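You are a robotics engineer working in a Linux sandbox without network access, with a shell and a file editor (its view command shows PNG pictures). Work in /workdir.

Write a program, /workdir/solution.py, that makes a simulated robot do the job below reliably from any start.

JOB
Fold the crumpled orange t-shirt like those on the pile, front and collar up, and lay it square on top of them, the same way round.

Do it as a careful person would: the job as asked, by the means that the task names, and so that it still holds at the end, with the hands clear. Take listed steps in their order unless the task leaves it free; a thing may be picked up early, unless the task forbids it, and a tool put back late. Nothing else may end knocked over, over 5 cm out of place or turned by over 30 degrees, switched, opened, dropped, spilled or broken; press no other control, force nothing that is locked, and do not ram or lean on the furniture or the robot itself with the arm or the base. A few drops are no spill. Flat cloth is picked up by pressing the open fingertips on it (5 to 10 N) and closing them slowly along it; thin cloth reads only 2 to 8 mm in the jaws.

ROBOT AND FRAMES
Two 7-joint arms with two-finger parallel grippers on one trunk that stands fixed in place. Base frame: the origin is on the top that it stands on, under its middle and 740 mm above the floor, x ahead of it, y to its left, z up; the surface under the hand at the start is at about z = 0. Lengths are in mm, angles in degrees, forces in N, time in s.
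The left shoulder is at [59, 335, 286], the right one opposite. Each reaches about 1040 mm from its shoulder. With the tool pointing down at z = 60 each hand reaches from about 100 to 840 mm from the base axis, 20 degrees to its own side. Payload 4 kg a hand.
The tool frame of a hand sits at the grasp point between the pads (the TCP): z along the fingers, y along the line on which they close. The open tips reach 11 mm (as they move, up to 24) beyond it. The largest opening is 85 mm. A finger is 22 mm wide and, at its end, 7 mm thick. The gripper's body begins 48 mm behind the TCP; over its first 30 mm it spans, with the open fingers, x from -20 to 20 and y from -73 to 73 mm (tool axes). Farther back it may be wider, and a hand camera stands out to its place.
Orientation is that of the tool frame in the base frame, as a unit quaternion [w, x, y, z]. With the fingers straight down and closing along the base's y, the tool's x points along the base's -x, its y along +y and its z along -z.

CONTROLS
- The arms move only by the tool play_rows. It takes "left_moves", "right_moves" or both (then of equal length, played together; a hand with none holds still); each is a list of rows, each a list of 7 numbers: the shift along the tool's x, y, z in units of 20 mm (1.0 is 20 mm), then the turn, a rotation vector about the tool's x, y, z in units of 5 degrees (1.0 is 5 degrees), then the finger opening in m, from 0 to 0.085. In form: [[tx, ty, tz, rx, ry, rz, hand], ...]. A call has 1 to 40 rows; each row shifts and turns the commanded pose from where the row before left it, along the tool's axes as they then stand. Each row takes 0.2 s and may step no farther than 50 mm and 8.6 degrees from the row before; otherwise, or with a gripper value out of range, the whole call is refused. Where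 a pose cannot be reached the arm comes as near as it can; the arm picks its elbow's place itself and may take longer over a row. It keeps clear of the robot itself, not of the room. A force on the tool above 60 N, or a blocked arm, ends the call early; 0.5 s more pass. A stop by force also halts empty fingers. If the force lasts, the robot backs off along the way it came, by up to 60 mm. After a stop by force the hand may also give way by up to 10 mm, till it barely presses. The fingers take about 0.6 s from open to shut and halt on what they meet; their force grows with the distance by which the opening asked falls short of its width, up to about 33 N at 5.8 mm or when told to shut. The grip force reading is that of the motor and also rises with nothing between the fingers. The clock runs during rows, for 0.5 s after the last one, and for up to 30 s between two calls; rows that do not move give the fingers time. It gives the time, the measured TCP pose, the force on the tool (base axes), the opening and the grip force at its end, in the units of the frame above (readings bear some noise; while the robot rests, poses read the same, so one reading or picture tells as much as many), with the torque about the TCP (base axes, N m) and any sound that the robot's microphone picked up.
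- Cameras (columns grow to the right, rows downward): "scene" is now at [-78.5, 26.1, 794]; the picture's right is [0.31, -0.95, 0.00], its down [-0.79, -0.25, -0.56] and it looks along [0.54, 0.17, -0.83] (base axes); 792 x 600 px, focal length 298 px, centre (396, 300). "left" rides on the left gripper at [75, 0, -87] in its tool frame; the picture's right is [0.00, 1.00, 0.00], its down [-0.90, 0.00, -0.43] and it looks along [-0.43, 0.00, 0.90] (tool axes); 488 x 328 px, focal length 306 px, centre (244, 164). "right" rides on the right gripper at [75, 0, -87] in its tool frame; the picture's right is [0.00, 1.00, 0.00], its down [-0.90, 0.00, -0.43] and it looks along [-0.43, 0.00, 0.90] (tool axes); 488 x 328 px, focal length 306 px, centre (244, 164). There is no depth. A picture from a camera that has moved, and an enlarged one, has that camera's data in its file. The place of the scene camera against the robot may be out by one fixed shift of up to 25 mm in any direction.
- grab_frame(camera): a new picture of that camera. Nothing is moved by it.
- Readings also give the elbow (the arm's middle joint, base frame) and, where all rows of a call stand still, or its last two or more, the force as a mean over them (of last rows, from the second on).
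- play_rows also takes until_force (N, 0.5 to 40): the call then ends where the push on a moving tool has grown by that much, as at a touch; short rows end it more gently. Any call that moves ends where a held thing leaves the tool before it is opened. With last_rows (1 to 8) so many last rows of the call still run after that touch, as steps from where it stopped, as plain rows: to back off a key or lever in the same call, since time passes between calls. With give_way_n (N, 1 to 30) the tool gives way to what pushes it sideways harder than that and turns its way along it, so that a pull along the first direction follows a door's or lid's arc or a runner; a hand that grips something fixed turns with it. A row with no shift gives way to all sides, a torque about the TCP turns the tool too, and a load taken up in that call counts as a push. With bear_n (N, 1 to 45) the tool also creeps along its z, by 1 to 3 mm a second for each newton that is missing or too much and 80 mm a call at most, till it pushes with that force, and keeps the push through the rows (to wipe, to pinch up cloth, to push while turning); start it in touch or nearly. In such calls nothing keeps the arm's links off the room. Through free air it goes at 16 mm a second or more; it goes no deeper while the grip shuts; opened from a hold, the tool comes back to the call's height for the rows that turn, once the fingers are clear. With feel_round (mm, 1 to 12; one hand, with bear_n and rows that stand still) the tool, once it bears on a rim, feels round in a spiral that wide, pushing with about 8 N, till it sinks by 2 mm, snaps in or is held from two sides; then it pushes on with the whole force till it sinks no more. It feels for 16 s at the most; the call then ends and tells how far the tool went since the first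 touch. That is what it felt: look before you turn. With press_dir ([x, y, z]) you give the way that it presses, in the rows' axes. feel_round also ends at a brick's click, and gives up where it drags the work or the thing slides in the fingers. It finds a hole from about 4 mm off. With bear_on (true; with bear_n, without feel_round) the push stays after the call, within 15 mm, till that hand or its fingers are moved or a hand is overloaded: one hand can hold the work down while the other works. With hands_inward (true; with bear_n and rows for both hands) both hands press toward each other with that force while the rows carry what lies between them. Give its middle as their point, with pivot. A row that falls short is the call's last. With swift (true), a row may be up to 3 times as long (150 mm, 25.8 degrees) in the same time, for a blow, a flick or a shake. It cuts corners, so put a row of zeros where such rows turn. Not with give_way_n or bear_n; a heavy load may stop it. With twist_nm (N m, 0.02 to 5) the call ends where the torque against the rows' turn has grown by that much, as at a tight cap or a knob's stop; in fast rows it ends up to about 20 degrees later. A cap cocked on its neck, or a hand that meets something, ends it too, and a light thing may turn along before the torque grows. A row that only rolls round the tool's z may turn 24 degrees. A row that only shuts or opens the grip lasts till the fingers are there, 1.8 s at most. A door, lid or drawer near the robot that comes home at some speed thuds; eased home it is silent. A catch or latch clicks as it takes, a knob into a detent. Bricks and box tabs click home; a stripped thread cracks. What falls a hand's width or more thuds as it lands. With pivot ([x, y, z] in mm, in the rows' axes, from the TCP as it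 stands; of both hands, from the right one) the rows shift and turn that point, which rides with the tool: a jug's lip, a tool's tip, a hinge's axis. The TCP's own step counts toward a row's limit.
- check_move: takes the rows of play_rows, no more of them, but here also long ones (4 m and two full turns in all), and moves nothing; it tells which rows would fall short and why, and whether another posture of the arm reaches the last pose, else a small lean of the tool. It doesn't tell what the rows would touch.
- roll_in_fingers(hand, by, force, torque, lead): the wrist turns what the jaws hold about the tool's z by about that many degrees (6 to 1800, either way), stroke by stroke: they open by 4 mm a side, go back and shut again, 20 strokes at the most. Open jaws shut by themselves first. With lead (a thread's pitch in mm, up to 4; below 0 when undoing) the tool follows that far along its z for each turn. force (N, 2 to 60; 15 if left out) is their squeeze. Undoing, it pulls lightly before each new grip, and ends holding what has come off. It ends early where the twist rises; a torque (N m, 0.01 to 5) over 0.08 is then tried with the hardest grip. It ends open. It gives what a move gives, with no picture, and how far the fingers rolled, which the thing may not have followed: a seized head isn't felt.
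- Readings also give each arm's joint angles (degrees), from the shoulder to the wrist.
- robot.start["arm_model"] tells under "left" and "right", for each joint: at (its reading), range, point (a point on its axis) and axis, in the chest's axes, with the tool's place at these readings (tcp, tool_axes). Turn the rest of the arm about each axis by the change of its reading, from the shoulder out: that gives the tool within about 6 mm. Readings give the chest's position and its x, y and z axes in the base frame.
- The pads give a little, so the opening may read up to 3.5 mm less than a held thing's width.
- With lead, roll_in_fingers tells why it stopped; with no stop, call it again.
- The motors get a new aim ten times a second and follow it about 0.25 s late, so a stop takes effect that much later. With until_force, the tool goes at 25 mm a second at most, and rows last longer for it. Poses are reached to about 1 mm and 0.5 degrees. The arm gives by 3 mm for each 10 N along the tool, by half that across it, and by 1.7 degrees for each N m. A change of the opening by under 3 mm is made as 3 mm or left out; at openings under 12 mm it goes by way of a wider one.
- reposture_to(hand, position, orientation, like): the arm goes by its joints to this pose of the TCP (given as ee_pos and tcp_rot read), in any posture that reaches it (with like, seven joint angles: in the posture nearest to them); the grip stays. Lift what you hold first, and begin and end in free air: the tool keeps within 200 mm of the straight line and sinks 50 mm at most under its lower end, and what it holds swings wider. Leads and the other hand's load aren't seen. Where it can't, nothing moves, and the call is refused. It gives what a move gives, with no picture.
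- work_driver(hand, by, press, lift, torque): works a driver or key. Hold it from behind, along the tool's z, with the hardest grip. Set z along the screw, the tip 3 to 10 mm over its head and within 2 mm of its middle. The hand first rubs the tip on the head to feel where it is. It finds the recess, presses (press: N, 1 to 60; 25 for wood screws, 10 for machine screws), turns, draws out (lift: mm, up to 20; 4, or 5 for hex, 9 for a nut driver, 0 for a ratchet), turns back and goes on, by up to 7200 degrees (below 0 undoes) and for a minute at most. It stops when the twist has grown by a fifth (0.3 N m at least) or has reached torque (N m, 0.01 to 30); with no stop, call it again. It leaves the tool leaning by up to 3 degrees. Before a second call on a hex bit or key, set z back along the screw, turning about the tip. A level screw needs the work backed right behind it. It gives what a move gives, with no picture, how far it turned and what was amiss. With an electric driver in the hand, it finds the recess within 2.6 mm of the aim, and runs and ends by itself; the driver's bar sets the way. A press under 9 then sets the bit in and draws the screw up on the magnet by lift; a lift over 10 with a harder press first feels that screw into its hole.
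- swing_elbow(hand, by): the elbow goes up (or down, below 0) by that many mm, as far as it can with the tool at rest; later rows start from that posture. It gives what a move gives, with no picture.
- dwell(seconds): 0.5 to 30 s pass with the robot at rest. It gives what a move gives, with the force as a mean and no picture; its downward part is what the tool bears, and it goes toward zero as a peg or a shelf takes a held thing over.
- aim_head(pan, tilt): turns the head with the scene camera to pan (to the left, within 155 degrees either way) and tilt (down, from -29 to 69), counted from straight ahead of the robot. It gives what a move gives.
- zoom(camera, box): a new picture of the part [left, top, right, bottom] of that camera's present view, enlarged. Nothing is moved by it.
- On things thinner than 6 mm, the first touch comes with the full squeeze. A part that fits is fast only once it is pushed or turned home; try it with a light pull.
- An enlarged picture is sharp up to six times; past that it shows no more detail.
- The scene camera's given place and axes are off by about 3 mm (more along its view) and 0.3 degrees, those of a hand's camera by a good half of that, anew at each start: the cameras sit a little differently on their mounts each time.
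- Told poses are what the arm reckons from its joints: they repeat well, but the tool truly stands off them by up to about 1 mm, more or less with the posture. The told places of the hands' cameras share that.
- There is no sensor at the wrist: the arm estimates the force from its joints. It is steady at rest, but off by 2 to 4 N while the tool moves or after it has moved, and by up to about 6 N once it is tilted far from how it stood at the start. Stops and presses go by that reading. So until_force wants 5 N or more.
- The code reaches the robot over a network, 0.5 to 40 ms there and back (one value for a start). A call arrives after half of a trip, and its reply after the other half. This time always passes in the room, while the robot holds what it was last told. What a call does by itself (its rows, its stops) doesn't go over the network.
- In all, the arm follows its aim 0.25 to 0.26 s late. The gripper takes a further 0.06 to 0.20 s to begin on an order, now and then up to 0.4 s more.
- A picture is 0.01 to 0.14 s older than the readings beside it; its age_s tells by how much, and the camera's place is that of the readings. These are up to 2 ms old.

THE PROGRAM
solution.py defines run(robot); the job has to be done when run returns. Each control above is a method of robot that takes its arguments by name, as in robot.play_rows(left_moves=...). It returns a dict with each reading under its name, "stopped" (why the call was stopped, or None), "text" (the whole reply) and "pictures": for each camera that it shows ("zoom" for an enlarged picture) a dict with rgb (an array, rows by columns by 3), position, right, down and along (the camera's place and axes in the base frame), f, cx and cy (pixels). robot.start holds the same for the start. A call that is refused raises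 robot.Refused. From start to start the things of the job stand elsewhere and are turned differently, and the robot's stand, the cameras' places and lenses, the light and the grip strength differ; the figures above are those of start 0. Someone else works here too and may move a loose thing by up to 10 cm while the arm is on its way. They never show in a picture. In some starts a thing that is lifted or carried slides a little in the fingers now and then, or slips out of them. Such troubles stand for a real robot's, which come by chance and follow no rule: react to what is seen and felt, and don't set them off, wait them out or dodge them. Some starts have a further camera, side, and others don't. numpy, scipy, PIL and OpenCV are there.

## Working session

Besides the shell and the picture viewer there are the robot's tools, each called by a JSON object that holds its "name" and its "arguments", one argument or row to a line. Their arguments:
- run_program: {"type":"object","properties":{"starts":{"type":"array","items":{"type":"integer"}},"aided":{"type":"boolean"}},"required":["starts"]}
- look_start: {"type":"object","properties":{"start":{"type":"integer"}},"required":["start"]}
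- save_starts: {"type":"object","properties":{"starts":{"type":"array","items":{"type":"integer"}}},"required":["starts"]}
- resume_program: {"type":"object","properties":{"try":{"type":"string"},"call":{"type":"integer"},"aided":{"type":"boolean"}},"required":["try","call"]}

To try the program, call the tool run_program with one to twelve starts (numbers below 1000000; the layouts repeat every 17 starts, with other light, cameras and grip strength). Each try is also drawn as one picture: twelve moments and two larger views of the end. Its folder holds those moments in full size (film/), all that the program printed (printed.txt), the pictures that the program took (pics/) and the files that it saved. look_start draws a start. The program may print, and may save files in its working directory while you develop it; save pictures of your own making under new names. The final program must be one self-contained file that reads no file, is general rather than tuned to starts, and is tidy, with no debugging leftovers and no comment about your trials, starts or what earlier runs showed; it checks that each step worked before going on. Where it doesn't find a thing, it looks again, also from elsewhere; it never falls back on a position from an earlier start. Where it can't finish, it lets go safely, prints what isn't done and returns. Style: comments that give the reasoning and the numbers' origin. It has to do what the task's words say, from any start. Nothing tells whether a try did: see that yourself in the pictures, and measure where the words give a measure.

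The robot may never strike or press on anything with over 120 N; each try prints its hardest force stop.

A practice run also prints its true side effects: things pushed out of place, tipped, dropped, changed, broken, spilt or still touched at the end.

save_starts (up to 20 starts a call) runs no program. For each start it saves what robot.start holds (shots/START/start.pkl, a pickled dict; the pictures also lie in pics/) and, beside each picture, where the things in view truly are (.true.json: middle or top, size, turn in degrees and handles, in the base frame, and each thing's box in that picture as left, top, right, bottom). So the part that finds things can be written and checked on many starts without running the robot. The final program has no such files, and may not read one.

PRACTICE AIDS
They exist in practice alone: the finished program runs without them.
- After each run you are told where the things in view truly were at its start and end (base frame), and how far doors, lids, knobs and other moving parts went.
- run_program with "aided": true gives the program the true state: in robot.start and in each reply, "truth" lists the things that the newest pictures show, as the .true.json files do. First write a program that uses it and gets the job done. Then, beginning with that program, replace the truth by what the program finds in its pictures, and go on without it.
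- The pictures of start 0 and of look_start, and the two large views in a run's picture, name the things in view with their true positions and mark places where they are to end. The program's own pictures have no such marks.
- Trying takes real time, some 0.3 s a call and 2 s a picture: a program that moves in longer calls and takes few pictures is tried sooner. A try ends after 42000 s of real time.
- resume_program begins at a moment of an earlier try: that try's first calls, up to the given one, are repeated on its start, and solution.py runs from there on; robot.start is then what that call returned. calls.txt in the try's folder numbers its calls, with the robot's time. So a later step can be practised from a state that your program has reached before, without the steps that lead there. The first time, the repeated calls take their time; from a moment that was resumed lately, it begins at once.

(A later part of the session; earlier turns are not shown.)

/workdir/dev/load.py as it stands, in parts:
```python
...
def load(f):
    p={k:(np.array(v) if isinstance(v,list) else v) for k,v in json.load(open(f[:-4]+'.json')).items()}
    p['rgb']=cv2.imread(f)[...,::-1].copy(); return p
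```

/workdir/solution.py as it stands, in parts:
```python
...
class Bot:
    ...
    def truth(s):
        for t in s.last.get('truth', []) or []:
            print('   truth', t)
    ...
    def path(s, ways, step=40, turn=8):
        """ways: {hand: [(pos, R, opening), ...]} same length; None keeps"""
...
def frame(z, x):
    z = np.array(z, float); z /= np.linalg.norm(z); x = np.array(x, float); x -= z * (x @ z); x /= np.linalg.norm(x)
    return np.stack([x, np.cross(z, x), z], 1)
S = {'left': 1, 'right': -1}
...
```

View /workdir/dev/m.png

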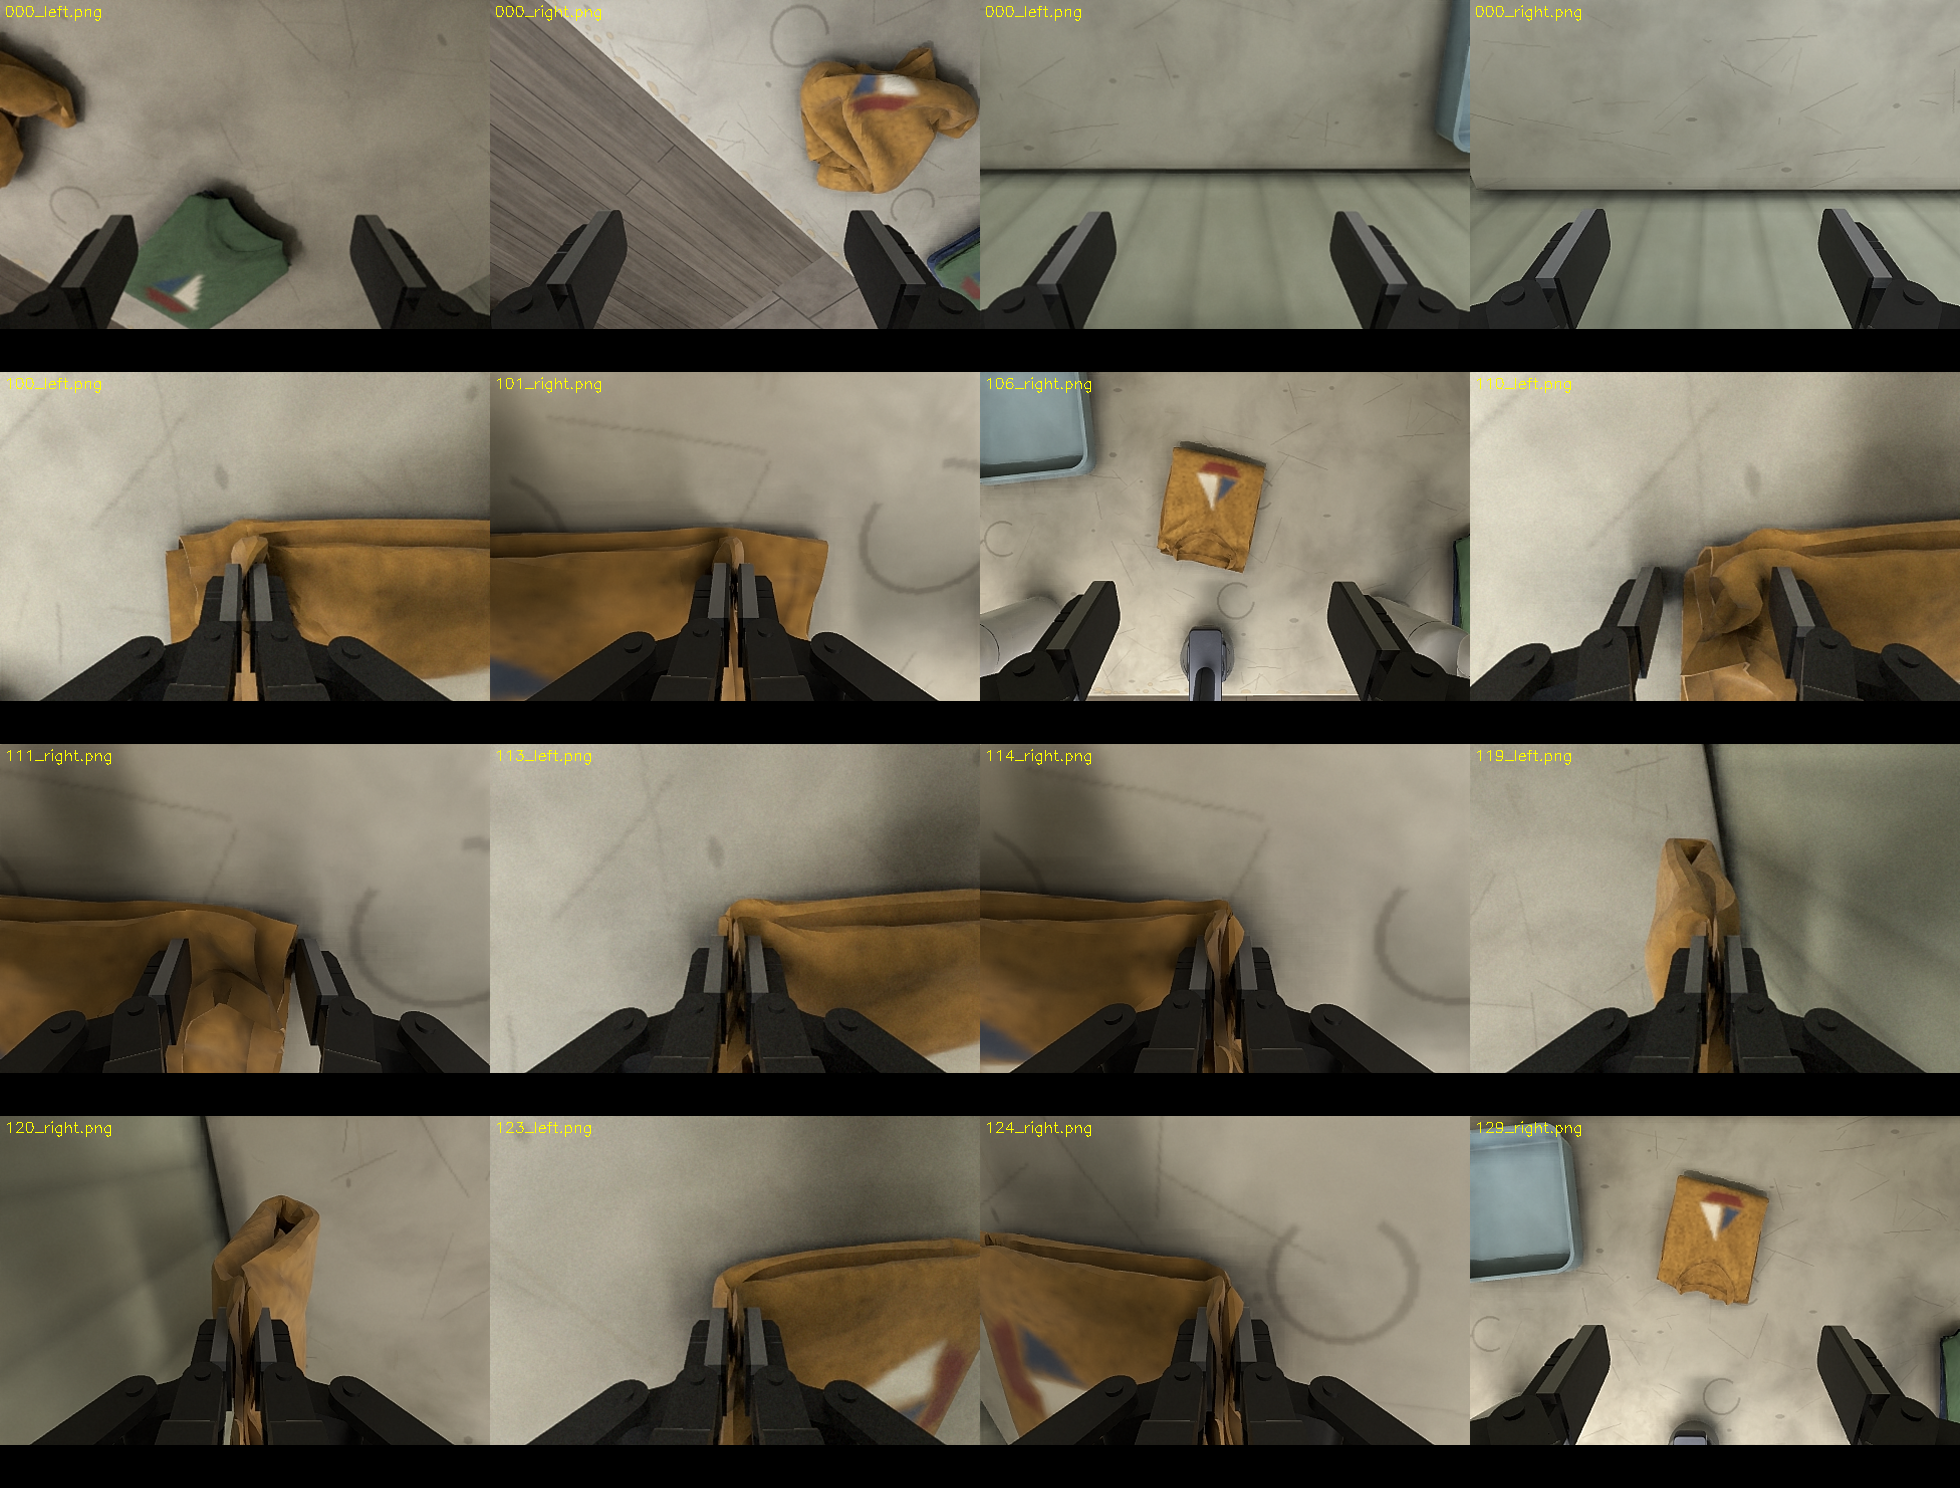

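```bash
mkdir -p /workdir/dev/src; cd /workdir/dev/src
cat > a_geom.py <<'E'
"""Fold a crumpled t-shirt with two arms and lay it square on its pile.

Lengths are in mm and angles in degrees, in the robot's base frame.
"""
import cv2
import numpy as np
from scipy import ndimage
from scipy.spatial.transform import Rotation

HANDS = ('left', 'right')
OTHER = {'left': 'right', 'right': 'left'}


class Trouble(Exception):
    """A step did not work; the caller lets go, looks again and starts over."""


# ---------------------------------------------------------------- geometry
# A frame is (x, y, turn) on the table.  A pose is seven numbers: the point
# between the fingertips (3), the bearing in which the hand camera stands out,
# the tilt of the fingers from straight down (a vector, 2) and the opening.

def unit(angle):
    return np.stack([np.cos(np.radians(angle)), np.sin(np.radians(angle))], -1)


def bearing(v):
    return np.degrees(np.arctan2(v[..., 1], v[..., 0]))


def wrap(angle, period=360):
    return (angle + period / 2) % period - period / 2


def length(v):
    return np.sqrt(dot(v, v))


def dot(a, b):
    return np.einsum('...i,...i->...', a, b)


def at(xy, z):
    xy = np.asarray(xy, float)
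    return np.concatenate([xy, np.broadcast_to(z, xy.shape[:-1])[..., None]], -1)


def turned(v, angle):
    v, (c, s) = np.asarray(v, float), np.moveaxis(unit(angle), -1, 0)
    return np.stack([c * v[..., 0] - s * v[..., 1], s * v[..., 0] + c * v[..., 1]], -1)


def to_world(frame, xy):
    return frame[..., :2] + turned(xy, frame[..., 2])


def to_local(frame, xy):
    return turned(xy - frame[..., :2], -frame[..., 2])


def pose(xy, z, camera, tilt=(0, 0), opening=0):
    return np.array([*xy, z, camera, *tilt, opening], float)


def placed(frame, local):
    """Poses given in a frame, as poses in the base frame."""
    xy = to_world(frame, local[..., :2])
    out = np.array(np.broadcast_to(local, xy.shape[:-1] + (7,)))
    out[..., :2], out[..., 4:6] = xy, turned(local[..., 4:6], frame[..., 2])
    out[..., 3] += frame[..., 2]
    return out


def changed(old, shift=(0, 0), z=None, opening=None):
    new = old.copy()
    new[:2] += shift
    new[2] = old[2] if z is None else z
    new[6] = old[6] if opening is None else opening
    return new


def grid(*axes):
    return np.stack(np.meshgrid(*axes, indexing='ij'), -1).reshape(-1, len(axes)).astype(float)


def border(corners, step):
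    """Points along a closed polygon, at most `step` apart."""
    corners = np.asarray(corners, float)
    return np.concatenate([np.linspace(a, b, int(length(b - a) // step) + 1, endpoint=False)
                           for a, b in zip(corners, np.roll(corners, -1, 0))])


def box(half_x, y0, y1):
    return np.array([(-half_x, y0), (half_x, y0), (half_x, y1), (-half_x, y1)], float)


E
cat > b_arm.py <<'E'
# --------------------------------------------------------------- arm model
# Shoulders and link lengths are those of the robot's arm model.  Each arm is
# kept in an upright plane, elbow up, and is wrapped in balls for clearance.
SHOULDER = {'left': np.array([60., 330, 286]), 'right': np.array([60., -330, 286])}
UPPER_ARM, FOREARM, WRIST_TO_TCP = 421, 314, 310
CAMERA_AT = np.array([75., 0, -87])
BALLS = np.array([50, 50, 50, 48, 48, 46, 45, 40, 26, 26, 28, 28], float)
ARM_BALLS = 5                  # the first five balls lie above the wrist
POSTS = ((60, 330, 50, 330), (60, -330, 50, 330), (0, 0, 42, 200), (-40, 0, 40, 900))  # x, y, radius, top
SHELF_HEIGHT, SHELF_DEPTH = 775, 195   # room left for what hangs on a wall above the work
LIMIT = 9                      # each term of the strain reaches this at its hard limit


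def tip_length(opening):
    """The fingertips swing forward as they close: 11 mm past the TCP open, 24 mm shut."""
    return np.interp(opening, [20, 40, 60, 85], [24, 22.8, 19, 11])


def tool_axes(poses):
    tilt = np.radians(poses[..., 4:6])
    size = length(tilt)
    z = at(tilt * np.sinc(size / np.pi)[..., None], -np.cos(size))
    level = at(unit(poses[..., 3]), 0)
    x = level - (dot(level, z) / (1 + np.cos(size)))[..., None] * (z - [0, 0, 1])
    return x, np.cross(z, x), z


def tool_frame(poses):
    """TCP and rotation matrix of poses."""
    x, y, z = tool_axes(poses)
    return poses[..., :3] - tip_length(poses[..., 6:]) * z, np.stack([x, y, z], -1)


def heading(hand, point):
    return bearing(point[..., :2] - SHOULDER[hand][:2])


def around(hand, angle, radius):
    return SHOULDER[hand][:2] + unit(angle) * np.asarray(radius)[..., None]


def excess(value, easy, hard):
    """0 up to the easy value, LIMIT at the hard one."""
    return LIMIT * np.maximum((value - easy) / (hard - easy), 0) ** 2


def posture(hand, poses):
    """Balls round the arm, strain on its joints, and its three bends."""
    x, y, z = tool_axes(poses)
    tcp = poses[..., :3] - tip_length(poses[..., 6:]) * z
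    wrist = tcp - WRIST_TO_TCP * z
    line = wrist - SHOULDER[hand]
    reach, radius = length(line), length(line[..., :2]) + 1e-6
    cosine = (UPPER_ARM ** 2 + reach ** 2 - FOREARM ** 2) / (2 * UPPER_ARM * reach)
    rise = np.arctan2(line[..., 2], radius) + np.arccos(np.clip(cosine, -1, 1))
    upper = at(line[..., :2] * (np.cos(rise) / radius)[..., None], np.sin(rise))
    elbow = SHOULDER[hand] + UPPER_ARM * upper
    fore = (wrist - elbow) / length(wrist - elbow)[..., None]
    bends = np.degrees([np.pi / 2 - rise, np.arccos(np.clip(dot(upper, fore), -1, 1)),
                        np.arccos(np.clip(dot(fore, z), -1, 1))])
    roll = np.degrees(np.arctan2(dot(fore, y), dot(fore, x)))
    # The joint ranges allow a reach of 243 to 735, a wrist bend of 117 and a
    # roll of 175.  A straight wrist, or one above the shoulder, is singular.
    strain = (excess(reach, 700, 730) + excess(reach, 280, 250) + excess(radius, 140, 70)
              + excess(bends[2], 102, 115) + excess(bends[2], 25, 0) + excess(abs(roll), 150, 175)
              + excess(z[..., 2] - fore[..., 2], -.1, .3))
    spread = (18 + poses[..., 6:] / 3) * y
    balls = np.stack([elbow - 280 * upper, elbow - 140 * upper, elbow, (elbow + wrist) / 2, wrist,
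                      tcp - 225 * z, tcp - 150 * z, tcp - 95 * z, tcp - 50 * z + spread, tcp - 50 * z - spread,
                      tcp - 100 * z + 72 * x + 22 * y, tcp - 100 * z + 72 * x - 22 * y], -2)
    return balls, strain, bends


def strain_of(hand, poses, walls):
    """Balls and strain of poses, counting the walls, the table and the robot's own posts."""
    balls, strain, _ = posture(hand, poses)
    height = balls[..., 2]
    gap = height - BALLS + 15                       # the table is the best known of them
    for normal, offset in walls:
        to_wall = offset - balls[..., :2] @ normal - BALLS
        to_shelf = np.maximum(to_wall - SHELF_DEPTH, SHELF_HEIGHT - height - BALLS) + 20
        gap = np.minimum(gap, np.minimum(to_wall, to_shelf))
    for x, y, radius, top in POSTS:
        first = ARM_BALLS if y == SHOULDER[hand][1] else 0
        to_post = length(at(balls[..., :2] - (x, y), np.maximum(height - top, 0))) - BALLS - radius
        gap[..., first:] = np.minimum(gap, to_post)[..., first:]
    return balls, strain + excess(gap.min(-1), 50, 5)


def crowding(balls, others):
    """Strain from the nearness of the two arms."""
    square = (dot(balls, balls)[..., :, None] + dot(others, others)[..., None, :]
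              - 2 * balls @ np.swapaxes(others, -1, -2))
    gap = np.sqrt(np.maximum(square, 0)) - BALLS[:, None] - BALLS
    return excess(gap.min((-1, -2)), 45, 5)


def with_tilts(poses, tilts):
    out = np.array(np.broadcast_to(poses[..., None, :], poses.shape[:-1] + (tilts.shape[-2], 7)))
    out[..., 4:6] += tilts
    return out


def eased(hand, poses, walls, pinching=False):
    """Each pose with the extra tilt that suits the arm best; its balls and its strain.

    Fingers that are to pinch may tip only about the line on which they close,
    so that both still meet the table.
    """
    if pinching:
        amounts = np.array([0, 8, -8, 16, -16, 24, -24])
        tilts, price = amounts[:, None] * unit(poses[..., 3:4]), (amounts / 14) ** 2
    else:
        amounts = np.array([(0, 0), (15, 0), (30, 0), (45, 0), (58, 0), (-15, 0), (-30, 0),
                            (0, 22), (0, -22), (30, 25), (30, -25)])
        tilts, price = turned(amounts, heading(hand, poses)[..., None]), (length(amounts) / 40) ** 2
    options = with_tilts(poses, tilts)
    balls, strain = strain_of(hand, options, walls)
    best = (*np.indices(strain.shape[:-1]), (strain + price).argmin(-1))
    return options[best], balls[best], (strain + price)[best]


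TILTS = np.array(sorted((t for t in grid(*[np.arange(-64, 65, 8)] * 2) if length(t) < 66), key=length))
TILT_CHANGE = (length(TILTS[:, None] - TILTS) / 16) ** 2


def relieved(tracks, walls, still, exact):
    """Tilt the hands along their tracks so that the arms reach and keep clear.

    The tilts are chosen for a whole track at once (dynamic programming), one arm
    after the other.  Returns the tracks and the worst strain left on them.
    """
    tracks, moving = dict(tracks), [h for h in HANDS if h not in still]
    options = {h: with_tilts(tracks[h], TILTS) for h in moving}
    fits = {h: strain_of(h, options[h], walls) for h in moving}
    for turn, hand in enumerate(moving + moving[:-1]):
        balls, strain = fits[hand]
        if turn or len(moving) == 1:
            strain = strain + crowding(balls, posture(OTHER[hand], tracks[OTHER[hand]])[0][:, None])
        cost = strain + (length(TILTS) / 40) ** 2
        cost[0, 1:] = 1e9
        cost[-1, 1:] += 1e9 * exact
        total, came = cost[0], []
        for row in cost[1:]:
            through = total + TILT_CHANGE
            came.append(through.argmin(1))
            total = through.min(1) + row
        choice = [total.argmin()]
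        for back in came[::-1]:
            choice.insert(0, back[choice[0]])
        tilt = TILTS[choice]
        tilt[1:-1] = (tilt[:-2] + 2 * tilt[1:-1] + tilt[2:]) / 4
        tracks[hand] = options[hand][:, 0].copy()
        tracks[hand][:, 4:6] += tilt
    fits = {h: strain_of(h, tracks[h], walls) for h in HANDS}
    strain = np.maximum(np.max([fits[h][1] for h in moving], 0), crowding(fits['left'][0], fits['right'][0]))
    return tracks, strain[1:].max() - max(strain[0] - LIMIT / 2, 0)   # a way out of a tight spot is allowed


def paced(tracks, step, turn=8.):
    """Resample both tracks so that no row shifts by more than `step` or turns by more than `turn`."""
    effort = 1e-6
    for track in tracks.values():
        tcp, axes = tool_frame(track)
        angle = np.degrees(Rotation.from_matrix(np.swapaxes(axes[:-1], 1, 2) @ axes[1:]).magnitude())
        effort = np.maximum(effort, np.maximum(length(np.diff(tcp, axis=0)) / step, angle / turn))
    clock = np.r_[0, np.cumsum(effort)]
    times = np.linspace(0, clock[-1], int(clock[-1]) + 2)
    return {h: np.stack([np.interp(times, clock, column) for column in track.T], 1) for h, track in tracks.items()}


E
cat > c_robot.py <<'E'
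# ------------------------------------------------------------------ motion
CLEAR = 95        # fingertip height for travel: above the pile, the heap and a low basket
OPEN = 85


class Arms:
    """Moves the two hands through poses and checks that they got there."""

    def __init__(self, robot):
        self.robot, self.walls, self.pose = robot, [], {}
        self.reading = robot.start
        for hand in HANDS:
            opening = self.reading[hand + '_opening']
            self.pose[hand] = pose((0, 0), 0, 0, opening=min(opening, OPEN) if opening > 15 else 0)
        self.take(robot.start)

    def measured(self, hand):
        w, x, y, z = self.reading[hand + '_tcp_rot']
        return np.array(self.reading[hand + '_ee_pos'], float), Rotation.from_quat([x, y, z, w]).as_matrix()

    def take(self, reply):
        """Note a reply; the poses then are the measured ones."""
        self.reading = reply
        for hand in HANDS:
            tcp, axes = self.measured(hand)
            x, z, opening = axes[:, 0], axes[:, 2], self.pose[hand][6]
            level = x + x[2] / (1 - z[2]) * (z - [0, 0, 1])
            tip = tcp + tip_length(opening) * z
            camera = heading(hand, tip) + wrap(bearing(level) - heading(hand, tip))
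            tilt = unit(bearing(z)) * np.degrees(np.arccos(min(-z[2], 1)))
            self.pose[hand] = pose(tip[:2], tip[2], camera, tilt, opening)

    def play(self, tracks, **options):
        """Play poses, one to a row."""
        for first in range(0, len(next(iter(tracks.values()))), 40):
            moves = {}
            for hand, track in tracks.items():
                track = np.array(track[first:first + 40])
                tcp, axes = (np.concatenate([[now], rest]) for now, rest in zip(self.measured(hand), tool_frame(track)))
                back = np.swapaxes(axes[:-1], 1, 2)
                shift = (back @ np.diff(tcp, axis=0)[..., None])[..., 0]
                turn = Rotation.from_matrix(back @ axes[1:]).as_rotvec(degrees=True)
                moves[hand + '_moves'] = np.c_[shift / 20, turn / 5, np.clip(track[:, 6], 0, OPEN) / 1000].tolist()
                self.pose[hand] = track[-1]
            aims = dict(self.pose)
            try:
                self.take(self.robot.play_rows(**moves, **options))
            except self.robot.Refused as refusal:
                self.take(self.reading)
                raise Trouble(f'a move was refused: {refusal}')
            if options:
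                return bool(self.reading['stopped'])
            if self.reading['stopped'] or any(length(aims[h][:3] - self.pose[h][:3]) > 15 for h in tracks):
                raise Trouble(f"a move ended early: {self.reading['stopped'] or 'a hand fell short'}")

    def plan(self, ways, step, exact=False):
        """Rows through the given poses, and their worst strain."""
        count = len(next(iter(ways.values())))
        tracks = {h: np.array([self.pose[h], *ways.get(h, [self.pose[h]] * count)]) for h in HANDS}
        for hand, track in tracks.items():
            # The camera's bearing is counted from the arm's heading, so that the
            # wrist never rolls through its stop.
            course = np.unwrap(heading(hand, track), period=360)
            track[:, 3] = course + wrap(track[:, 3] - course)
        tracks, strain = relieved(paced(tracks, 45, 12), self.walls, [h for h in HANDS if h not in ways], exact)
        return {h: track[1:] for h, track in paced(tracks, step).items() if h in ways}, strain

    def move(self, ways, step=46, **options):
        """Go through poses; the openings change evenly on the way."""
        tracks, strain = self.plan(ways, step)
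        if strain > 2 * LIMIT:
            raise Trouble('the arms cannot follow a move')
        return self.play(tracks, **options)

    def travel(self, goals):
        """Bring empty hands to poses: up, round their own shoulders, and if need be one after the other."""
        def swing(hand, pull):
            start, goal = self.pose[hand], goals[hand]
            start = changed(start, z=max(start[2], CLEAR - 5))
            share = np.linspace(0, 1, 7)
            course = np.array([heading(hand, p) for p in (start, goal)])
            radius = np.array([length(p[:2] - SHOULDER[hand][:2]) for p in (start, goal)])
            way = np.linspace(start, goal, 7)
            angle = np.interp(share, (0, 1), course)
            way[:, :2] = around(hand, angle, np.interp(share, (0, 1), radius) * (1 - pull * np.sin(np.pi * share)))
            way[:, 3] = angle + np.interp(share, (0, 1), wrap([start[3], goal[3]] - course))
            way[:, 2] += 250 * max(pull, 0) * np.sin(np.pi * share)
            return list(way)

        best = None
        for pull, first in [(p, f) for f in (None, *goals) for p in (0, .25, -.2)]:
            ways = {h: swing(h, pull) for h in goals}
            if first:
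                ways = {h: way + way[-1:] * 7 if h == first else way[:1] * 7 + way for h, way in ways.items()}
            tracks, strain = self.plan(ways, 46, exact=True)
            if best is None or strain < best[1] - 1:
                best = tracks, strain
            if strain < LIMIT / 2:
                break
        if best[1] > 2 * LIMIT:
            raise Trouble('no free way for the hands')
        self.play(best[0])

    def straighten(self, hand, goal):
        """Go to a pose by the joints, ending with the arm in its upright plane."""
        tcp, axes = tool_frame(goal)
        x, y, z, w = Rotation.from_matrix(axes).as_quat()
        shoulder, elbow, wrist = posture(hand, goal)[2]
        turn = heading(hand, goal) * (-1 if hand == 'left' else 1)
        try:
            self.take(self.robot.reposture_to(hand=hand, position=tcp.tolist(), orientation=np.array([w, x, y, z]).tolist(),
                                              like=np.array([turn, shoulder, 0, elbow, 0, wrist, 0]).tolist()))
        except self.robot.Refused as refusal:
            raise Trouble(f'an arm could not be straightened: {refusal}')

    def holds(self, hand):
        """Shut and empty, the jaws read 0; the thinnest tuft of cloth keeps them 0.3 mm apart."""
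        return self.reading[hand + '_opening'] > .15


E
cat > ../dbg.py <<'E'

# ---- dev only
import builtins, time, pickle
_log = open('log.txt', 'w'); _t0 = time.time(); _c = [time.process_time(), 0]
def print(*a, **k): builtins.print(*a, file=_log, flush=True)
np.set_printoptions(precision=0, suppress=True, linewidth=200)
class Spy:
    def __init__(s, r): s.r = r; s.start = r.start; s.Refused = r.Refused; s.truth = {}
    def __getattr__(s, n):
        def f(**k):
            cpu = time.process_time() - _c[0]; r = getattr(s.r, n)(**k); _c[1] += 1
            for t in r.get('truth', []) or []: s.truth[t['name'] + ('' if 'fold' not in t['name'] else str(t['centre'][2] > 20))] = t
            if n == 'grab_frame':
                t = [t for t in r.get('truth', []) or [] if t['name'] == 'small t-shirt']
                print(f"#{_c[1]} pic {k['camera']} cpu{cpu:.1f}", *([] if not t else ['own', np.array(t[0]['own_corners'], int).tolist(), 'neck', t[0]['neck'], 'open', t[0]['lies_open'], 'top', t[0]['top_z']]))
            elif 't' in r:
                rows = len(k.get('left_moves') or k.get('right_moves') or [])
                print(f"#{_c[1]} [{time.time()-_t0:.0f}s t={r['t']} cpu{cpu:.1f}] {n[:4]}{rows} {(r['stopped'] or '')[:90]}", ' | '.join(
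                    f"{[round(x) for x in r[h+'_ee_pos']]} F{[round(x) for x in r[h+'_contact_force']]} o{r[h+'_opening']} g{round(r[h+'_finger_force'])} q{[round(x) for x in r.get(h+'_joint angles',[])]}" for h in HANDS).replace(', ', ','))
            _c[0] = time.process_time()
            return r
        return f
_run = run
def run(robot):
    try: _run(Spy(robot))
    except Exception:
        import traceback; print(traceback.format_exc()); raise
E
cat > ../s1.py <<'E'
def run(robot):
    arms = Arms(robot)
    # pull back
    goals = {}
    for h in HANDS:
        p = arms.pose[h].copy(); hd = heading(h, p); p[:2] = around(h, hd, 330); p[2] = 330; goals[h] = [p]
    arms.move(goals)
    def sv(h, hd, r=420, z=510, lean=35): return pose(around(h, hd, r), z, hd, unit(hd) * lean, OPEN)
    for h in HANDS:
        arms.straighten(h, sv(h, np.clip(heading(h, arms.pose[h]), -25, 25), 370, 440, 25))
    for hd, r, z, lean in ((-50, 420, 510, 35), (0, 420, 510, 35), (45, 420, 510, 35), (45, 290, 450, 10), (0, 290, 450, 10), (-60, 290, 450, 10)):
        arms.travel({h: sv(h, hd, r, z, lean) for h in HANDS})
        for h in HANDS: robot.grab_frame(camera=h)
E
cd /workdir; cat dev/src/[abc]_*.py dev/s1.py dev/dbg.py > solution.py
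cat > dev/fake.py <<'E'
"""kinematic stand-in for the robot"""
import numpy as np, pickle
from scipy.spatial.transform import Rotation as Rot
class Fake:
    class Refused(Exception): pass
    def __init__(s, k):
        s.start = pickle.load(open(f'/workdir/shots/{k}/start.pkl', 'rb')); s.r = {a: b for a, b in s.start.items() if a not in ('pictures', 'arm_model')}; s.hook = None
    def get(s, h):
        q = s.r[h + '_tcp_rot']; return np.array(s.r[h + '_ee_pos'], float), Rot.from_quat([*q[1:], q[0]])
    def put(s, h, p, R):
        q = R.as_quat(); s.r = dict(s.r); s.r[h + '_ee_pos'] = p.tolist(); s.r[h + '_tcp_rot'] = [q[3], *q[:3]]
    def play_rows(s, **k):
        for h in ('left', 'right'):
            rows = k.get(h + '_moves')
            if rows is None: continue
            n = len(rows); assert n <= 40; p, R = s.get(h)
            for r in rows:
                r = np.array(r)
                if np.linalg.norm(r[:3]) * 20 > 50 or np.linalg.norm(r[3:6]) * 5 > 8.6: raise s.Refused(f'row too long {r}')
                p = p + R.apply(r[:3] * 20); R = R * Rot.from_rotvec(r[3:6] * 5, degrees=True)
            s.put(h, p, R); s.r[h + '_opening'] = max(r[6] * 1000, 2.); s.r[h + '_finger_force'] = 33.
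        s.r['t'] = round(s.r['t'] + n * .2 + .5, 1); return s.r
    def reposture_to(s, hand, position, orientation, like):
        s.put(hand, np.array(position), Rot.from_quat([*orientation[1:], orientation[0]])); s.r['t'] += 7.5; s.r[hand + '_joint angles'] = like; return s.r
    def dwell(s, seconds): s.r = dict(s.r); s.r['t'] += seconds; return s.r
    def grab_frame(s, camera):
        p, R = s.get(camera); M = R.as_matrix()
        pic = dict(position=p + M @ [75, 0, -87], right=M[:, 1], down=M @ [-.9017, 0, -.4323], along=M @ [-.4323, 0, .9017], f=306., cx=244., cy=164., rgb=np.zeros((328, 488, 3), 'u1'))
        if s.hook: pic['rgb'] = s.hook(pic)
        return dict(s.r, pictures={camera: pic})
E
cd dev; python3 - <<'E'
import sys; sys.path.insert(0,'..')
import solution as S; from fake import Fake
for k in (0,9): S.run(Fake(k))
E
cat log.txt | cut -c1-220
```

```text
#1 [0s t=1.3 cpu0.0] play4  [342,502,341] F[0,0,0] o85.0 g33 q[-8,17,32,95,-9,71,-139] | [279,-83,341] F[0,0,0] o85.0 g33 q[52,23,6,74,-3,84,134]
#2 [0s t=8.8 cpu0.0] repo0  [391,484,450] F[0,0,0] o85.0 g33 q[-25,-11,0,95,0,71,0] | [279,-83,341] F[0,0,0] o85.0 g33 q[52,23,6,74,-3,84,134]
#3 [0s t=16.3 cpu0.0] repo0  [391,484,450] F[0,0,0] o85.0 g33 q[-25,-11,0,95,0,71,0] | [391,-176,450] F[0,0,0] o85.0 g33 q[25,-11,0,95,0,71,0]
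#4 [0s t=19.2 cpu0.0] play12  [326,13,519] F[0,0,0] o85.0 g33 q[-25,-11,0,95,0,71,0] | [326,-647,519] F[0,0,0] o85.0 g33 q[25,-11,0,95,0,71,0]
#5 pic left cpu0.0
#6 pic right cpu0.0
#7 [0s t=21.3 cpu0.0] play8  [474,330,519] F[0,0,0] o85.0 g33 q[-25,-11,0,95,0,71,0] | [474,-330,519] F[0,0,0] o85.0 g33 q[25,-11,0,95,0,71,0]
#8 pic left cpu0.0
#9 pic right cpu0.0
#10 [0s t=23.4 cpu0.0] play8  [353,623,519] F[0,0,0] o85.0 g33 q[-25,-11,0,95,0,71,0] | [353,-37,519] F[0,0,0] o85.0 g33 q[25,-11,0,95,0,71,0]
#11 pic left cpu0.0
#12 pic right cpu0.0
#13 [0s t=24.7 cpu0.0] play4  [264,534,461] F[0,0,0] o85.0 g33 q[-25,-11,0,95,0,71,0] | [264,-126,461] F[0,0,0] o85.0 g33 q[25,-11,0,95,0,71,0]
#14 pic left cpu0.0
#15 pic right cpu0.0
#16 [0s t=26.4 cpu0.0] play6  [348,330,461] F[0,0,0] o85.0 g33 q[-25,-11,0,95,0,71,0] | [348,-330,461] F[0,0,0] o85.0 g33 q[25,-11,0,95,0,71,0]
#17 pic left cpu0.0
#18 pic right cpu0.0
#19 [0s t=28.5 cpu0.0] play8  [204,81,461] F[0,0,0] o85.0 g33 q[-25,-11,0,95,0,71,0] | [204,-579,461] F[0,0,0] o85.0 g33 q[25,-11,0,95,0,71,0]
#20 pic left cpu0.0
#21 pic right cpu0.0
#22 [0s t=1.5 cpu0.0] play5  [305,109,341] F[0,0,0] o85.0 g33 q[44,32,6,52,-3,96,140] | [371,-438,341] F[0,0,0] o85.0 g33 q[32,16,67,89,-14,85,-144]
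#23 [0s t=9.0 cpu0.0] repo0  [391,176,450] F[0,0,0] o85.0 g33 q[25,-11,0,95,0,71,0] | [371,-438,341] F[0,0,0] o85.0 g33 q[32,16,67,89,-14,85,-144]
#24 [0s t=16.5 cpu0.0] repo0  [391,176,450] F[0,0,0] o85.0 g33 q[25,-11,0,95,0,71,0] | [406,-448,450] F[0,0,0] o85.0 g33 q[-19,-11,0,95,0,71,0]
#25 [0s t=18.0 cpu0.0] play5  [326,13,519] F[0,0,0] o85.0 g33 q[25,-11,0,95,0,71,0] | [326,-647,519] F[0,0,0] o85.0 g33 q[-19,-11,0,95,0,71,0]
#26 pic left cpu0.0
#27 pic right cpu0.0
#28 [0s t=20.1 cpu0.0] play8  [474,330,519] F[0,0,0] o85.0 g33 q[25,-11,0,95,0,71,0] | [474,-330,519] F[0,0,0] o85.0 g33 q[-19,-11,0,95,0,71,0]
#29 pic left cpu0.0
#30 pic right cpu0.0
#31 [0s t=22.2 cpu0.0] play8  [353,623,519] F[0,0,0] o85.0 g33 q[25,-11,0,95,0,71,0] | [353,-37,519] F[0,0,0] o85.0 g33 q[-19,-11,0,95,0,71,0]
#32 pic left cpu0.0
#33 pic right cpu0.0
#34 [0s t=23.5 cpu0.0] play4  [264,534,461] F[0,0,0] o85.0 g33 q[25,-11,0,95,0,71,0] | [264,-126,461] F[0,0,0] o85.0 g33 q[-19,-11,0,95,0,71,0]
#35 pic left cpu0.0
#36 pic right cpu0.0
#37 [0s t=25.2 cpu0.0] play6  [348,330,461] F[0,0,0] o85.0 g33 q[25,-11,0,95,0,71,0] | [348,-330,461] F[0,0,0] o85.0 g33 q[-19,-11,0,95,0,71,0]
#38 pic left cpu0.0
#39 pic right cpu0.0
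#40 [0s t=27.3 cpu0.0] play8  [204,81,461] F[0,0,0] o85.0 g33 q[25,-11,0,95,0,71,0] | [204,-579,461] F[0,0,0] o85.0 g33 q[-19,-11,0,95,0,71,0]
#41 pic left cpu0.0
#42 pic right cpu0.0
```

{"name": "run_program", "arguments": {
  "starts": [0,3,6,14,21,29,2,9,11,19,26,43],
  "aided": true
}}

```text
start 0: the program ran to its end; ended at 34 s after 21 calls; force stops 0; side effects: none; picture: runs/018_start0/film.png
truly, at the start (base frame, mm): small t-shirt middle [428.0, 216.0, 24.0], its own corners (two of the hem, then the upper outer ends) [[401.0, 156.0, 1.0], [504.0, 195.0, 1.0], [391.0, 270.0, 1.0], [475.0, 189.0, 11.0]], the middle of its top edge [387.0, 221.0, 2.0], 22% lying open; folded small t-shirt middle [655.0, 484.0, 31.0], turned 46.0 degrees; folded small t-shirt middle [661.0, 489.0, 10.0], turned 44.0 degrees
truly, at the end (base frame, mm): small t-shirt middle [428.0, 216.0, 24.0], its own corners (two of the hem, then the upper outer ends) [[401.0, 156.0, 1.0], [504.0, 195.0, 1.0], [391.0, 270.0, 1.0], [475.0, 189.0, 11.0]], the middle of its top edge [387.0, 221.0, 2.0], 22% lying open

start 3: the program ran to its end; ended at 36 s after 21 calls; force stops 0; side effects: none; picture: runs/018_start3/film.png
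truly, at the start (base frame, mm): small t-shirt middle [387.0, 250.0, 24.0], its own corners (two of the hem, then the upper outer ends) [[331.0, 215.0, 1.0], [438.0, 190.0, 1.0], [387.0, 316.0, 1.0], [410.0, 201.0, 11.0]], the middle of its top edge [356.0, 277.0, 2.0], 22% lying open; folded small t-shirt middle [655.0, 484.0, 31.0], turned 46.0 degrees; folded small t-shirt middle [661.0, 489.0, 10.0], turned 44.0 degrees
truly, at the end (base frame, mm): small t-shirt middle [387.0, 250.0, 24.0], its own corners (two of the hem, then the upper outer ends) [[331.0, 215.0, 1.0], [438.0, 190.0, 1.0], [387.0, 316.0, 1.0], [410.0, 201.0, 11.0]], the middle of its top edge [356.0, 277.0, 2.0], 22% lying open

start 6: the program ran to its end; ended at 34 s after 21 calls; force stops 0; side effects: none; picture: runs/018_start6/film.png
truly, at the start (base frame, mm): small t-shirt middle [343.0, 235.0, 24.0], its own corners (two of the hem, then the upper outer ends) [[301.0, 184.0, 1.0], [410.0, 194.0, 1.0], [322.0, 297.0, 1.0], [380.0, 196.0, 11.0]], the middle of its top edge [305.0, 251.0, 2.0], 22% lying open; folded small t-shirt middle [655.0, 484.0, 31.0], turned 46.0 degrees; folded small t-shirt middle [661.0, 489.0, 10.0], turned 44.0 degrees
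truly, at the end (base frame, mm): small t-shirt middle [343.0, 235.0, 24.0], its own corners (two of the hem, then the upper outer ends) [[301.0, 184.0, 1.0], [410.0, 194.0, 1.0], [322.0, 297.0, 1.0], [380.0, 196.0, 11.0]], the middle of its top edge [305.0, 251.0, 2.0], 22% lying open

start 14: the program ran to its end; ended at 35 s after 21 calls; force stops 0; side effects: none; picture: runs/018_start14/film.png
truly, at the start (base frame, mm): small t-shirt middle [336.0, 188.0, 24.0], its own corners (two of the hem, then the upper outer ends) [[310.0, 127.0, 1.0], [412.0, 168.0, 1.0], [298.0, 241.0, 1.0], [383.0, 161.0, 11.0]], the middle of its top edge [295.0, 192.0, 2.0], 22% lying open; folded small t-shirt middle [619.0, 448.0, 31.0], turned 46.0 degrees; folded small t-shirt middle [626.0, 454.0, 10.0], turned 44.0 degrees
truly, at the end (base frame, mm): small t-shirt middle [336.0, 188.0, 24.0], its own corners (two of the hem, then the upper outer ends) [[310.0, 127.0, 1.0], [412.0, 168.0, 1.0], [298.0, 241.0, 1.0], [383.0, 161.0, 11.0]], the middle of its top edge [295.0, 192.0, 2.0], 22% lying open

start 21: the program ran to its end; ended at 34 s after 21 calls; force stops 0; side effects: none; picture: runs/018_start21/film.png
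truly, at the start (base frame, mm): small t-shirt middle [411.0, 237.0, 24.0], its own corners (two of the hem, then the upper outer ends) [[374.0, 181.0, 1.0], [482.0, 203.0, 1.0], [384.0, 296.0, 1.0], [452.0, 201.0, 11.0]], the middle of its top edge [372.0, 248.0, 2.0], 22% lying open; folded small t-shirt middle [655.0, 484.0, 31.0], turned 46.0 degrees; folded small t-shirt middle [661.0, 489.0, 10.0], turned 44.0 degrees
truly, at the end (base frame, mm): small t-shirt middle [411.0, 237.0, 24.0], its own corners (two of the hem, then the upper outer ends) [[374.0, 181.0, 1.0], [482.0, 203.0, 1.0], [384.0, 296.0, 1.0], [452.0, 201.0, 11.0]], the middle of its top edge [372.0, 248.0, 2.0], 22% lying open

start 29: the program ran to its end; ended at 33 s after 21 calls; force stops 0; side effects: none; picture: runs/018_start29/film.png
truly, at the start (base frame, mm): small t-shirt middle [377.0, 169.0, 24.0], its own corners (two of the hem, then the upper outer ends) [[329.0, 124.0, 1.0], [438.0, 119.0, 1.0], [365.0, 233.0, 1.0], [409.0, 125.0, 11.0]], the middle of its top edge [342.0, 189.0, 2.0], 22% lying open; folded small t-shirt middle [655.0, 484.0, 31.0], turned 46.0 degrees; folded small t-shirt middle [661.0, 489.0, 10.0], turned 44.0 degrees
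truly, at the end (base frame, mm): small t-shirt middle [377.0, 169.0, 24.0], its own corners (two of the hem, then the upper outer ends) [[329.0, 124.0, 1.0], [438.0, 119.0, 1.0], [365.0, 233.0, 1.0], [409.0, 125.0, 11.0]], the middle of its top edge [342.0, 189.0, 2.0], 22% lying open

start 2: the program ran to its end; ended at 35 s after 21 calls; force stops 0; side effects: none; picture: runs/018_start2/film.png
truly, at the start (base frame, mm): small t-shirt middle [160.0, -136.0, 24.0], its own corners (two of the hem, then the upper outer ends) [[168.0, -70.0, 1.0], [81.0, -137.0, 1.0], [210.0, -177.0, 1.0], [107.0, -122.0, 11.0]], the middle of its top edge [200.0, -129.0, 2.0], 22% lying open
truly, at the end (base frame, mm): small t-shirt middle [160.0, -136.0, 24.0], its own corners (two of the hem, then the upper outer ends) [[168.0, -70.0, 1.0], [81.0, -137.0, 1.0], [210.0, -177.0, 1.0], [107.0, -122.0, 11.0]], the middle of its top edge [200.0, -129.0, 2.0], 22% lying open; folded small t-shirt middle [129.0, -555.0, 31.0], turned -89.0 degrees

start 9: the program ran to its end; ended at 35 s after 21 calls; force stops 0; side effects: none; picture: runs/018_start9/film.png
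truly, at the start (base frame, mm): small t-shirt middle [139.0, -98.0, 24.0], its own corners (two of the hem, then the upper outer ends) [[134.0, -32.0, 1.0], [62.0, -115.0, 1.0], [197.0, -128.0, 1.0], [85.0, -96.0, 11.0]], the middle of its top edge [177.0, -83.0, 2.0], 22% lying open
truly, at the end (base frame, mm): small t-shirt middle [139.0, -98.0, 24.0], its own corners (two of the hem, then the upper outer ends) [[134.0, -32.0, 1.0], [62.0, -115.0, 1.0], [197.0, -128.0, 1.0], [85.0, -96.0, 11.0]], the middle of its top edge [177.0, -83.0, 2.0], 22% lying open

start 11: the program ran to its end; ended at 35 s after 21 calls; force stops 0; side effects: none; picture: runs/018_start11/film.png
truly, at the start (base frame, mm): small t-shirt middle [142.0, -131.0, 24.0], its own corners (two of the hem, then the upper outer ends) [[150.0, -65.0, 1.0], [63.0, -131.0, 1.0], [192.0, -173.0, 1.0], [89.0, -117.0, 11.0]], the middle of its top edge [182.0, -124.0, 2.0], 22% lying open; folded small t-shirt middle [129.0, -555.0, 31.0], turned -89.0 degrees; folded small t-shirt middle [128.0, -563.0, 10.0], turned -91.0 degrees
truly, at the end (base frame, mm): small t-shirt middle [142.0, -131.0, 24.0], its own corners (two of the hem, then the upper outer ends) [[150.0, -65.0, 1.0], [63.0, -131.0, 1.0], [192.0, -173.0, 1.0], [89.0, -117.0, 11.0]], the middle of its top edge [182.0, -124.0, 2.0], 22% lying open; folded small t-shirt middle [129.0, -555.0, 31.0], turned -89.0 degrees

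start 19: the program ran to its end; ended at 33 s after 21 calls; force stops 0; side effects: none; picture: runs/018_start19/film.png
truly, at the start (base frame, mm): 
truly, at the end (base frame, mm): small t-shirt middle [160.0, -136.0, 24.0], its own corners (two of the hem, then the upper outer ends) [[168.0, -70.0, 1.0], [81.0, -137.0, 1.0], [210.0, -177.0, 1.0], [107.0, -122.0, 11.0]], the middle of its top edge [200.0, -129.0, 2.0], 22% lying open; folded small t-shirt middle [129.0, -555.0, 31.0], turned -89.0 degrees

start 26: the program ran to its end; ended at 34 s after 21 calls; force stops 0; side effects: none; picture: runs/018_start26/film.png
truly, at the start (base frame, mm): small t-shirt middle [139.0, -98.0, 24.0], its own corners (two of the hem, then the upper outer ends) [[134.0, -32.0, 1.0], [62.0, -115.0, 1.0], [197.0, -128.0, 1.0], [85.0, -96.0, 11.0]], the middle of its top edge [177.0, -83.0, 2.0], 22% lying open; folded small t-shirt middle [79.0, -505.0, 31.0], turned -89.0 degrees
truly, at the end (base frame, mm): small t-shirt middle [139.0, -98.0, 24.0], its own corners (two of the hem, then the upper outer ends) [[134.0, -32.0, 1.0], [62.0, -115.0, 1.0], [197.0, -128.0, 1.0], [85.0, -96.0, 11.0]], the middle of its top edge [177.0, -83.0, 2.0], 22% lying open

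start 43: the program ran to its end; ended at 32 s after 21 calls; force stops 0; side effects: none; picture: runs/018_start43/film.png
truly, at the start (base frame, mm): small t-shirt middle [139.0, -98.0, 24.0], its own corners (two of the hem, then the upper outer ends) [[134.0, -32.0, 1.0], [62.0, -115.0, 1.0], [197.0, -128.0, 1.0], [85.0, -96.0, 11.0]], the middle of its top edge [177.0, -83.0, 2.0], 22% lying open; folded small t-shirt middle [79.0, -505.0, 31.0], turned -89.0 degrees
truly, at the end (base frame, mm): small t-shirt middle [139.0, -98.0, 24.0], its own corners (two of the hem, then the upper outer ends) [[134.0, -32.0, 1.0], [62.0, -115.0, 1.0], [197.0, -128.0, 1.0], [85.0, -96.0, 11.0]], the middle of its top edge [177.0, -83.0, 2.0], 22% lying open
```

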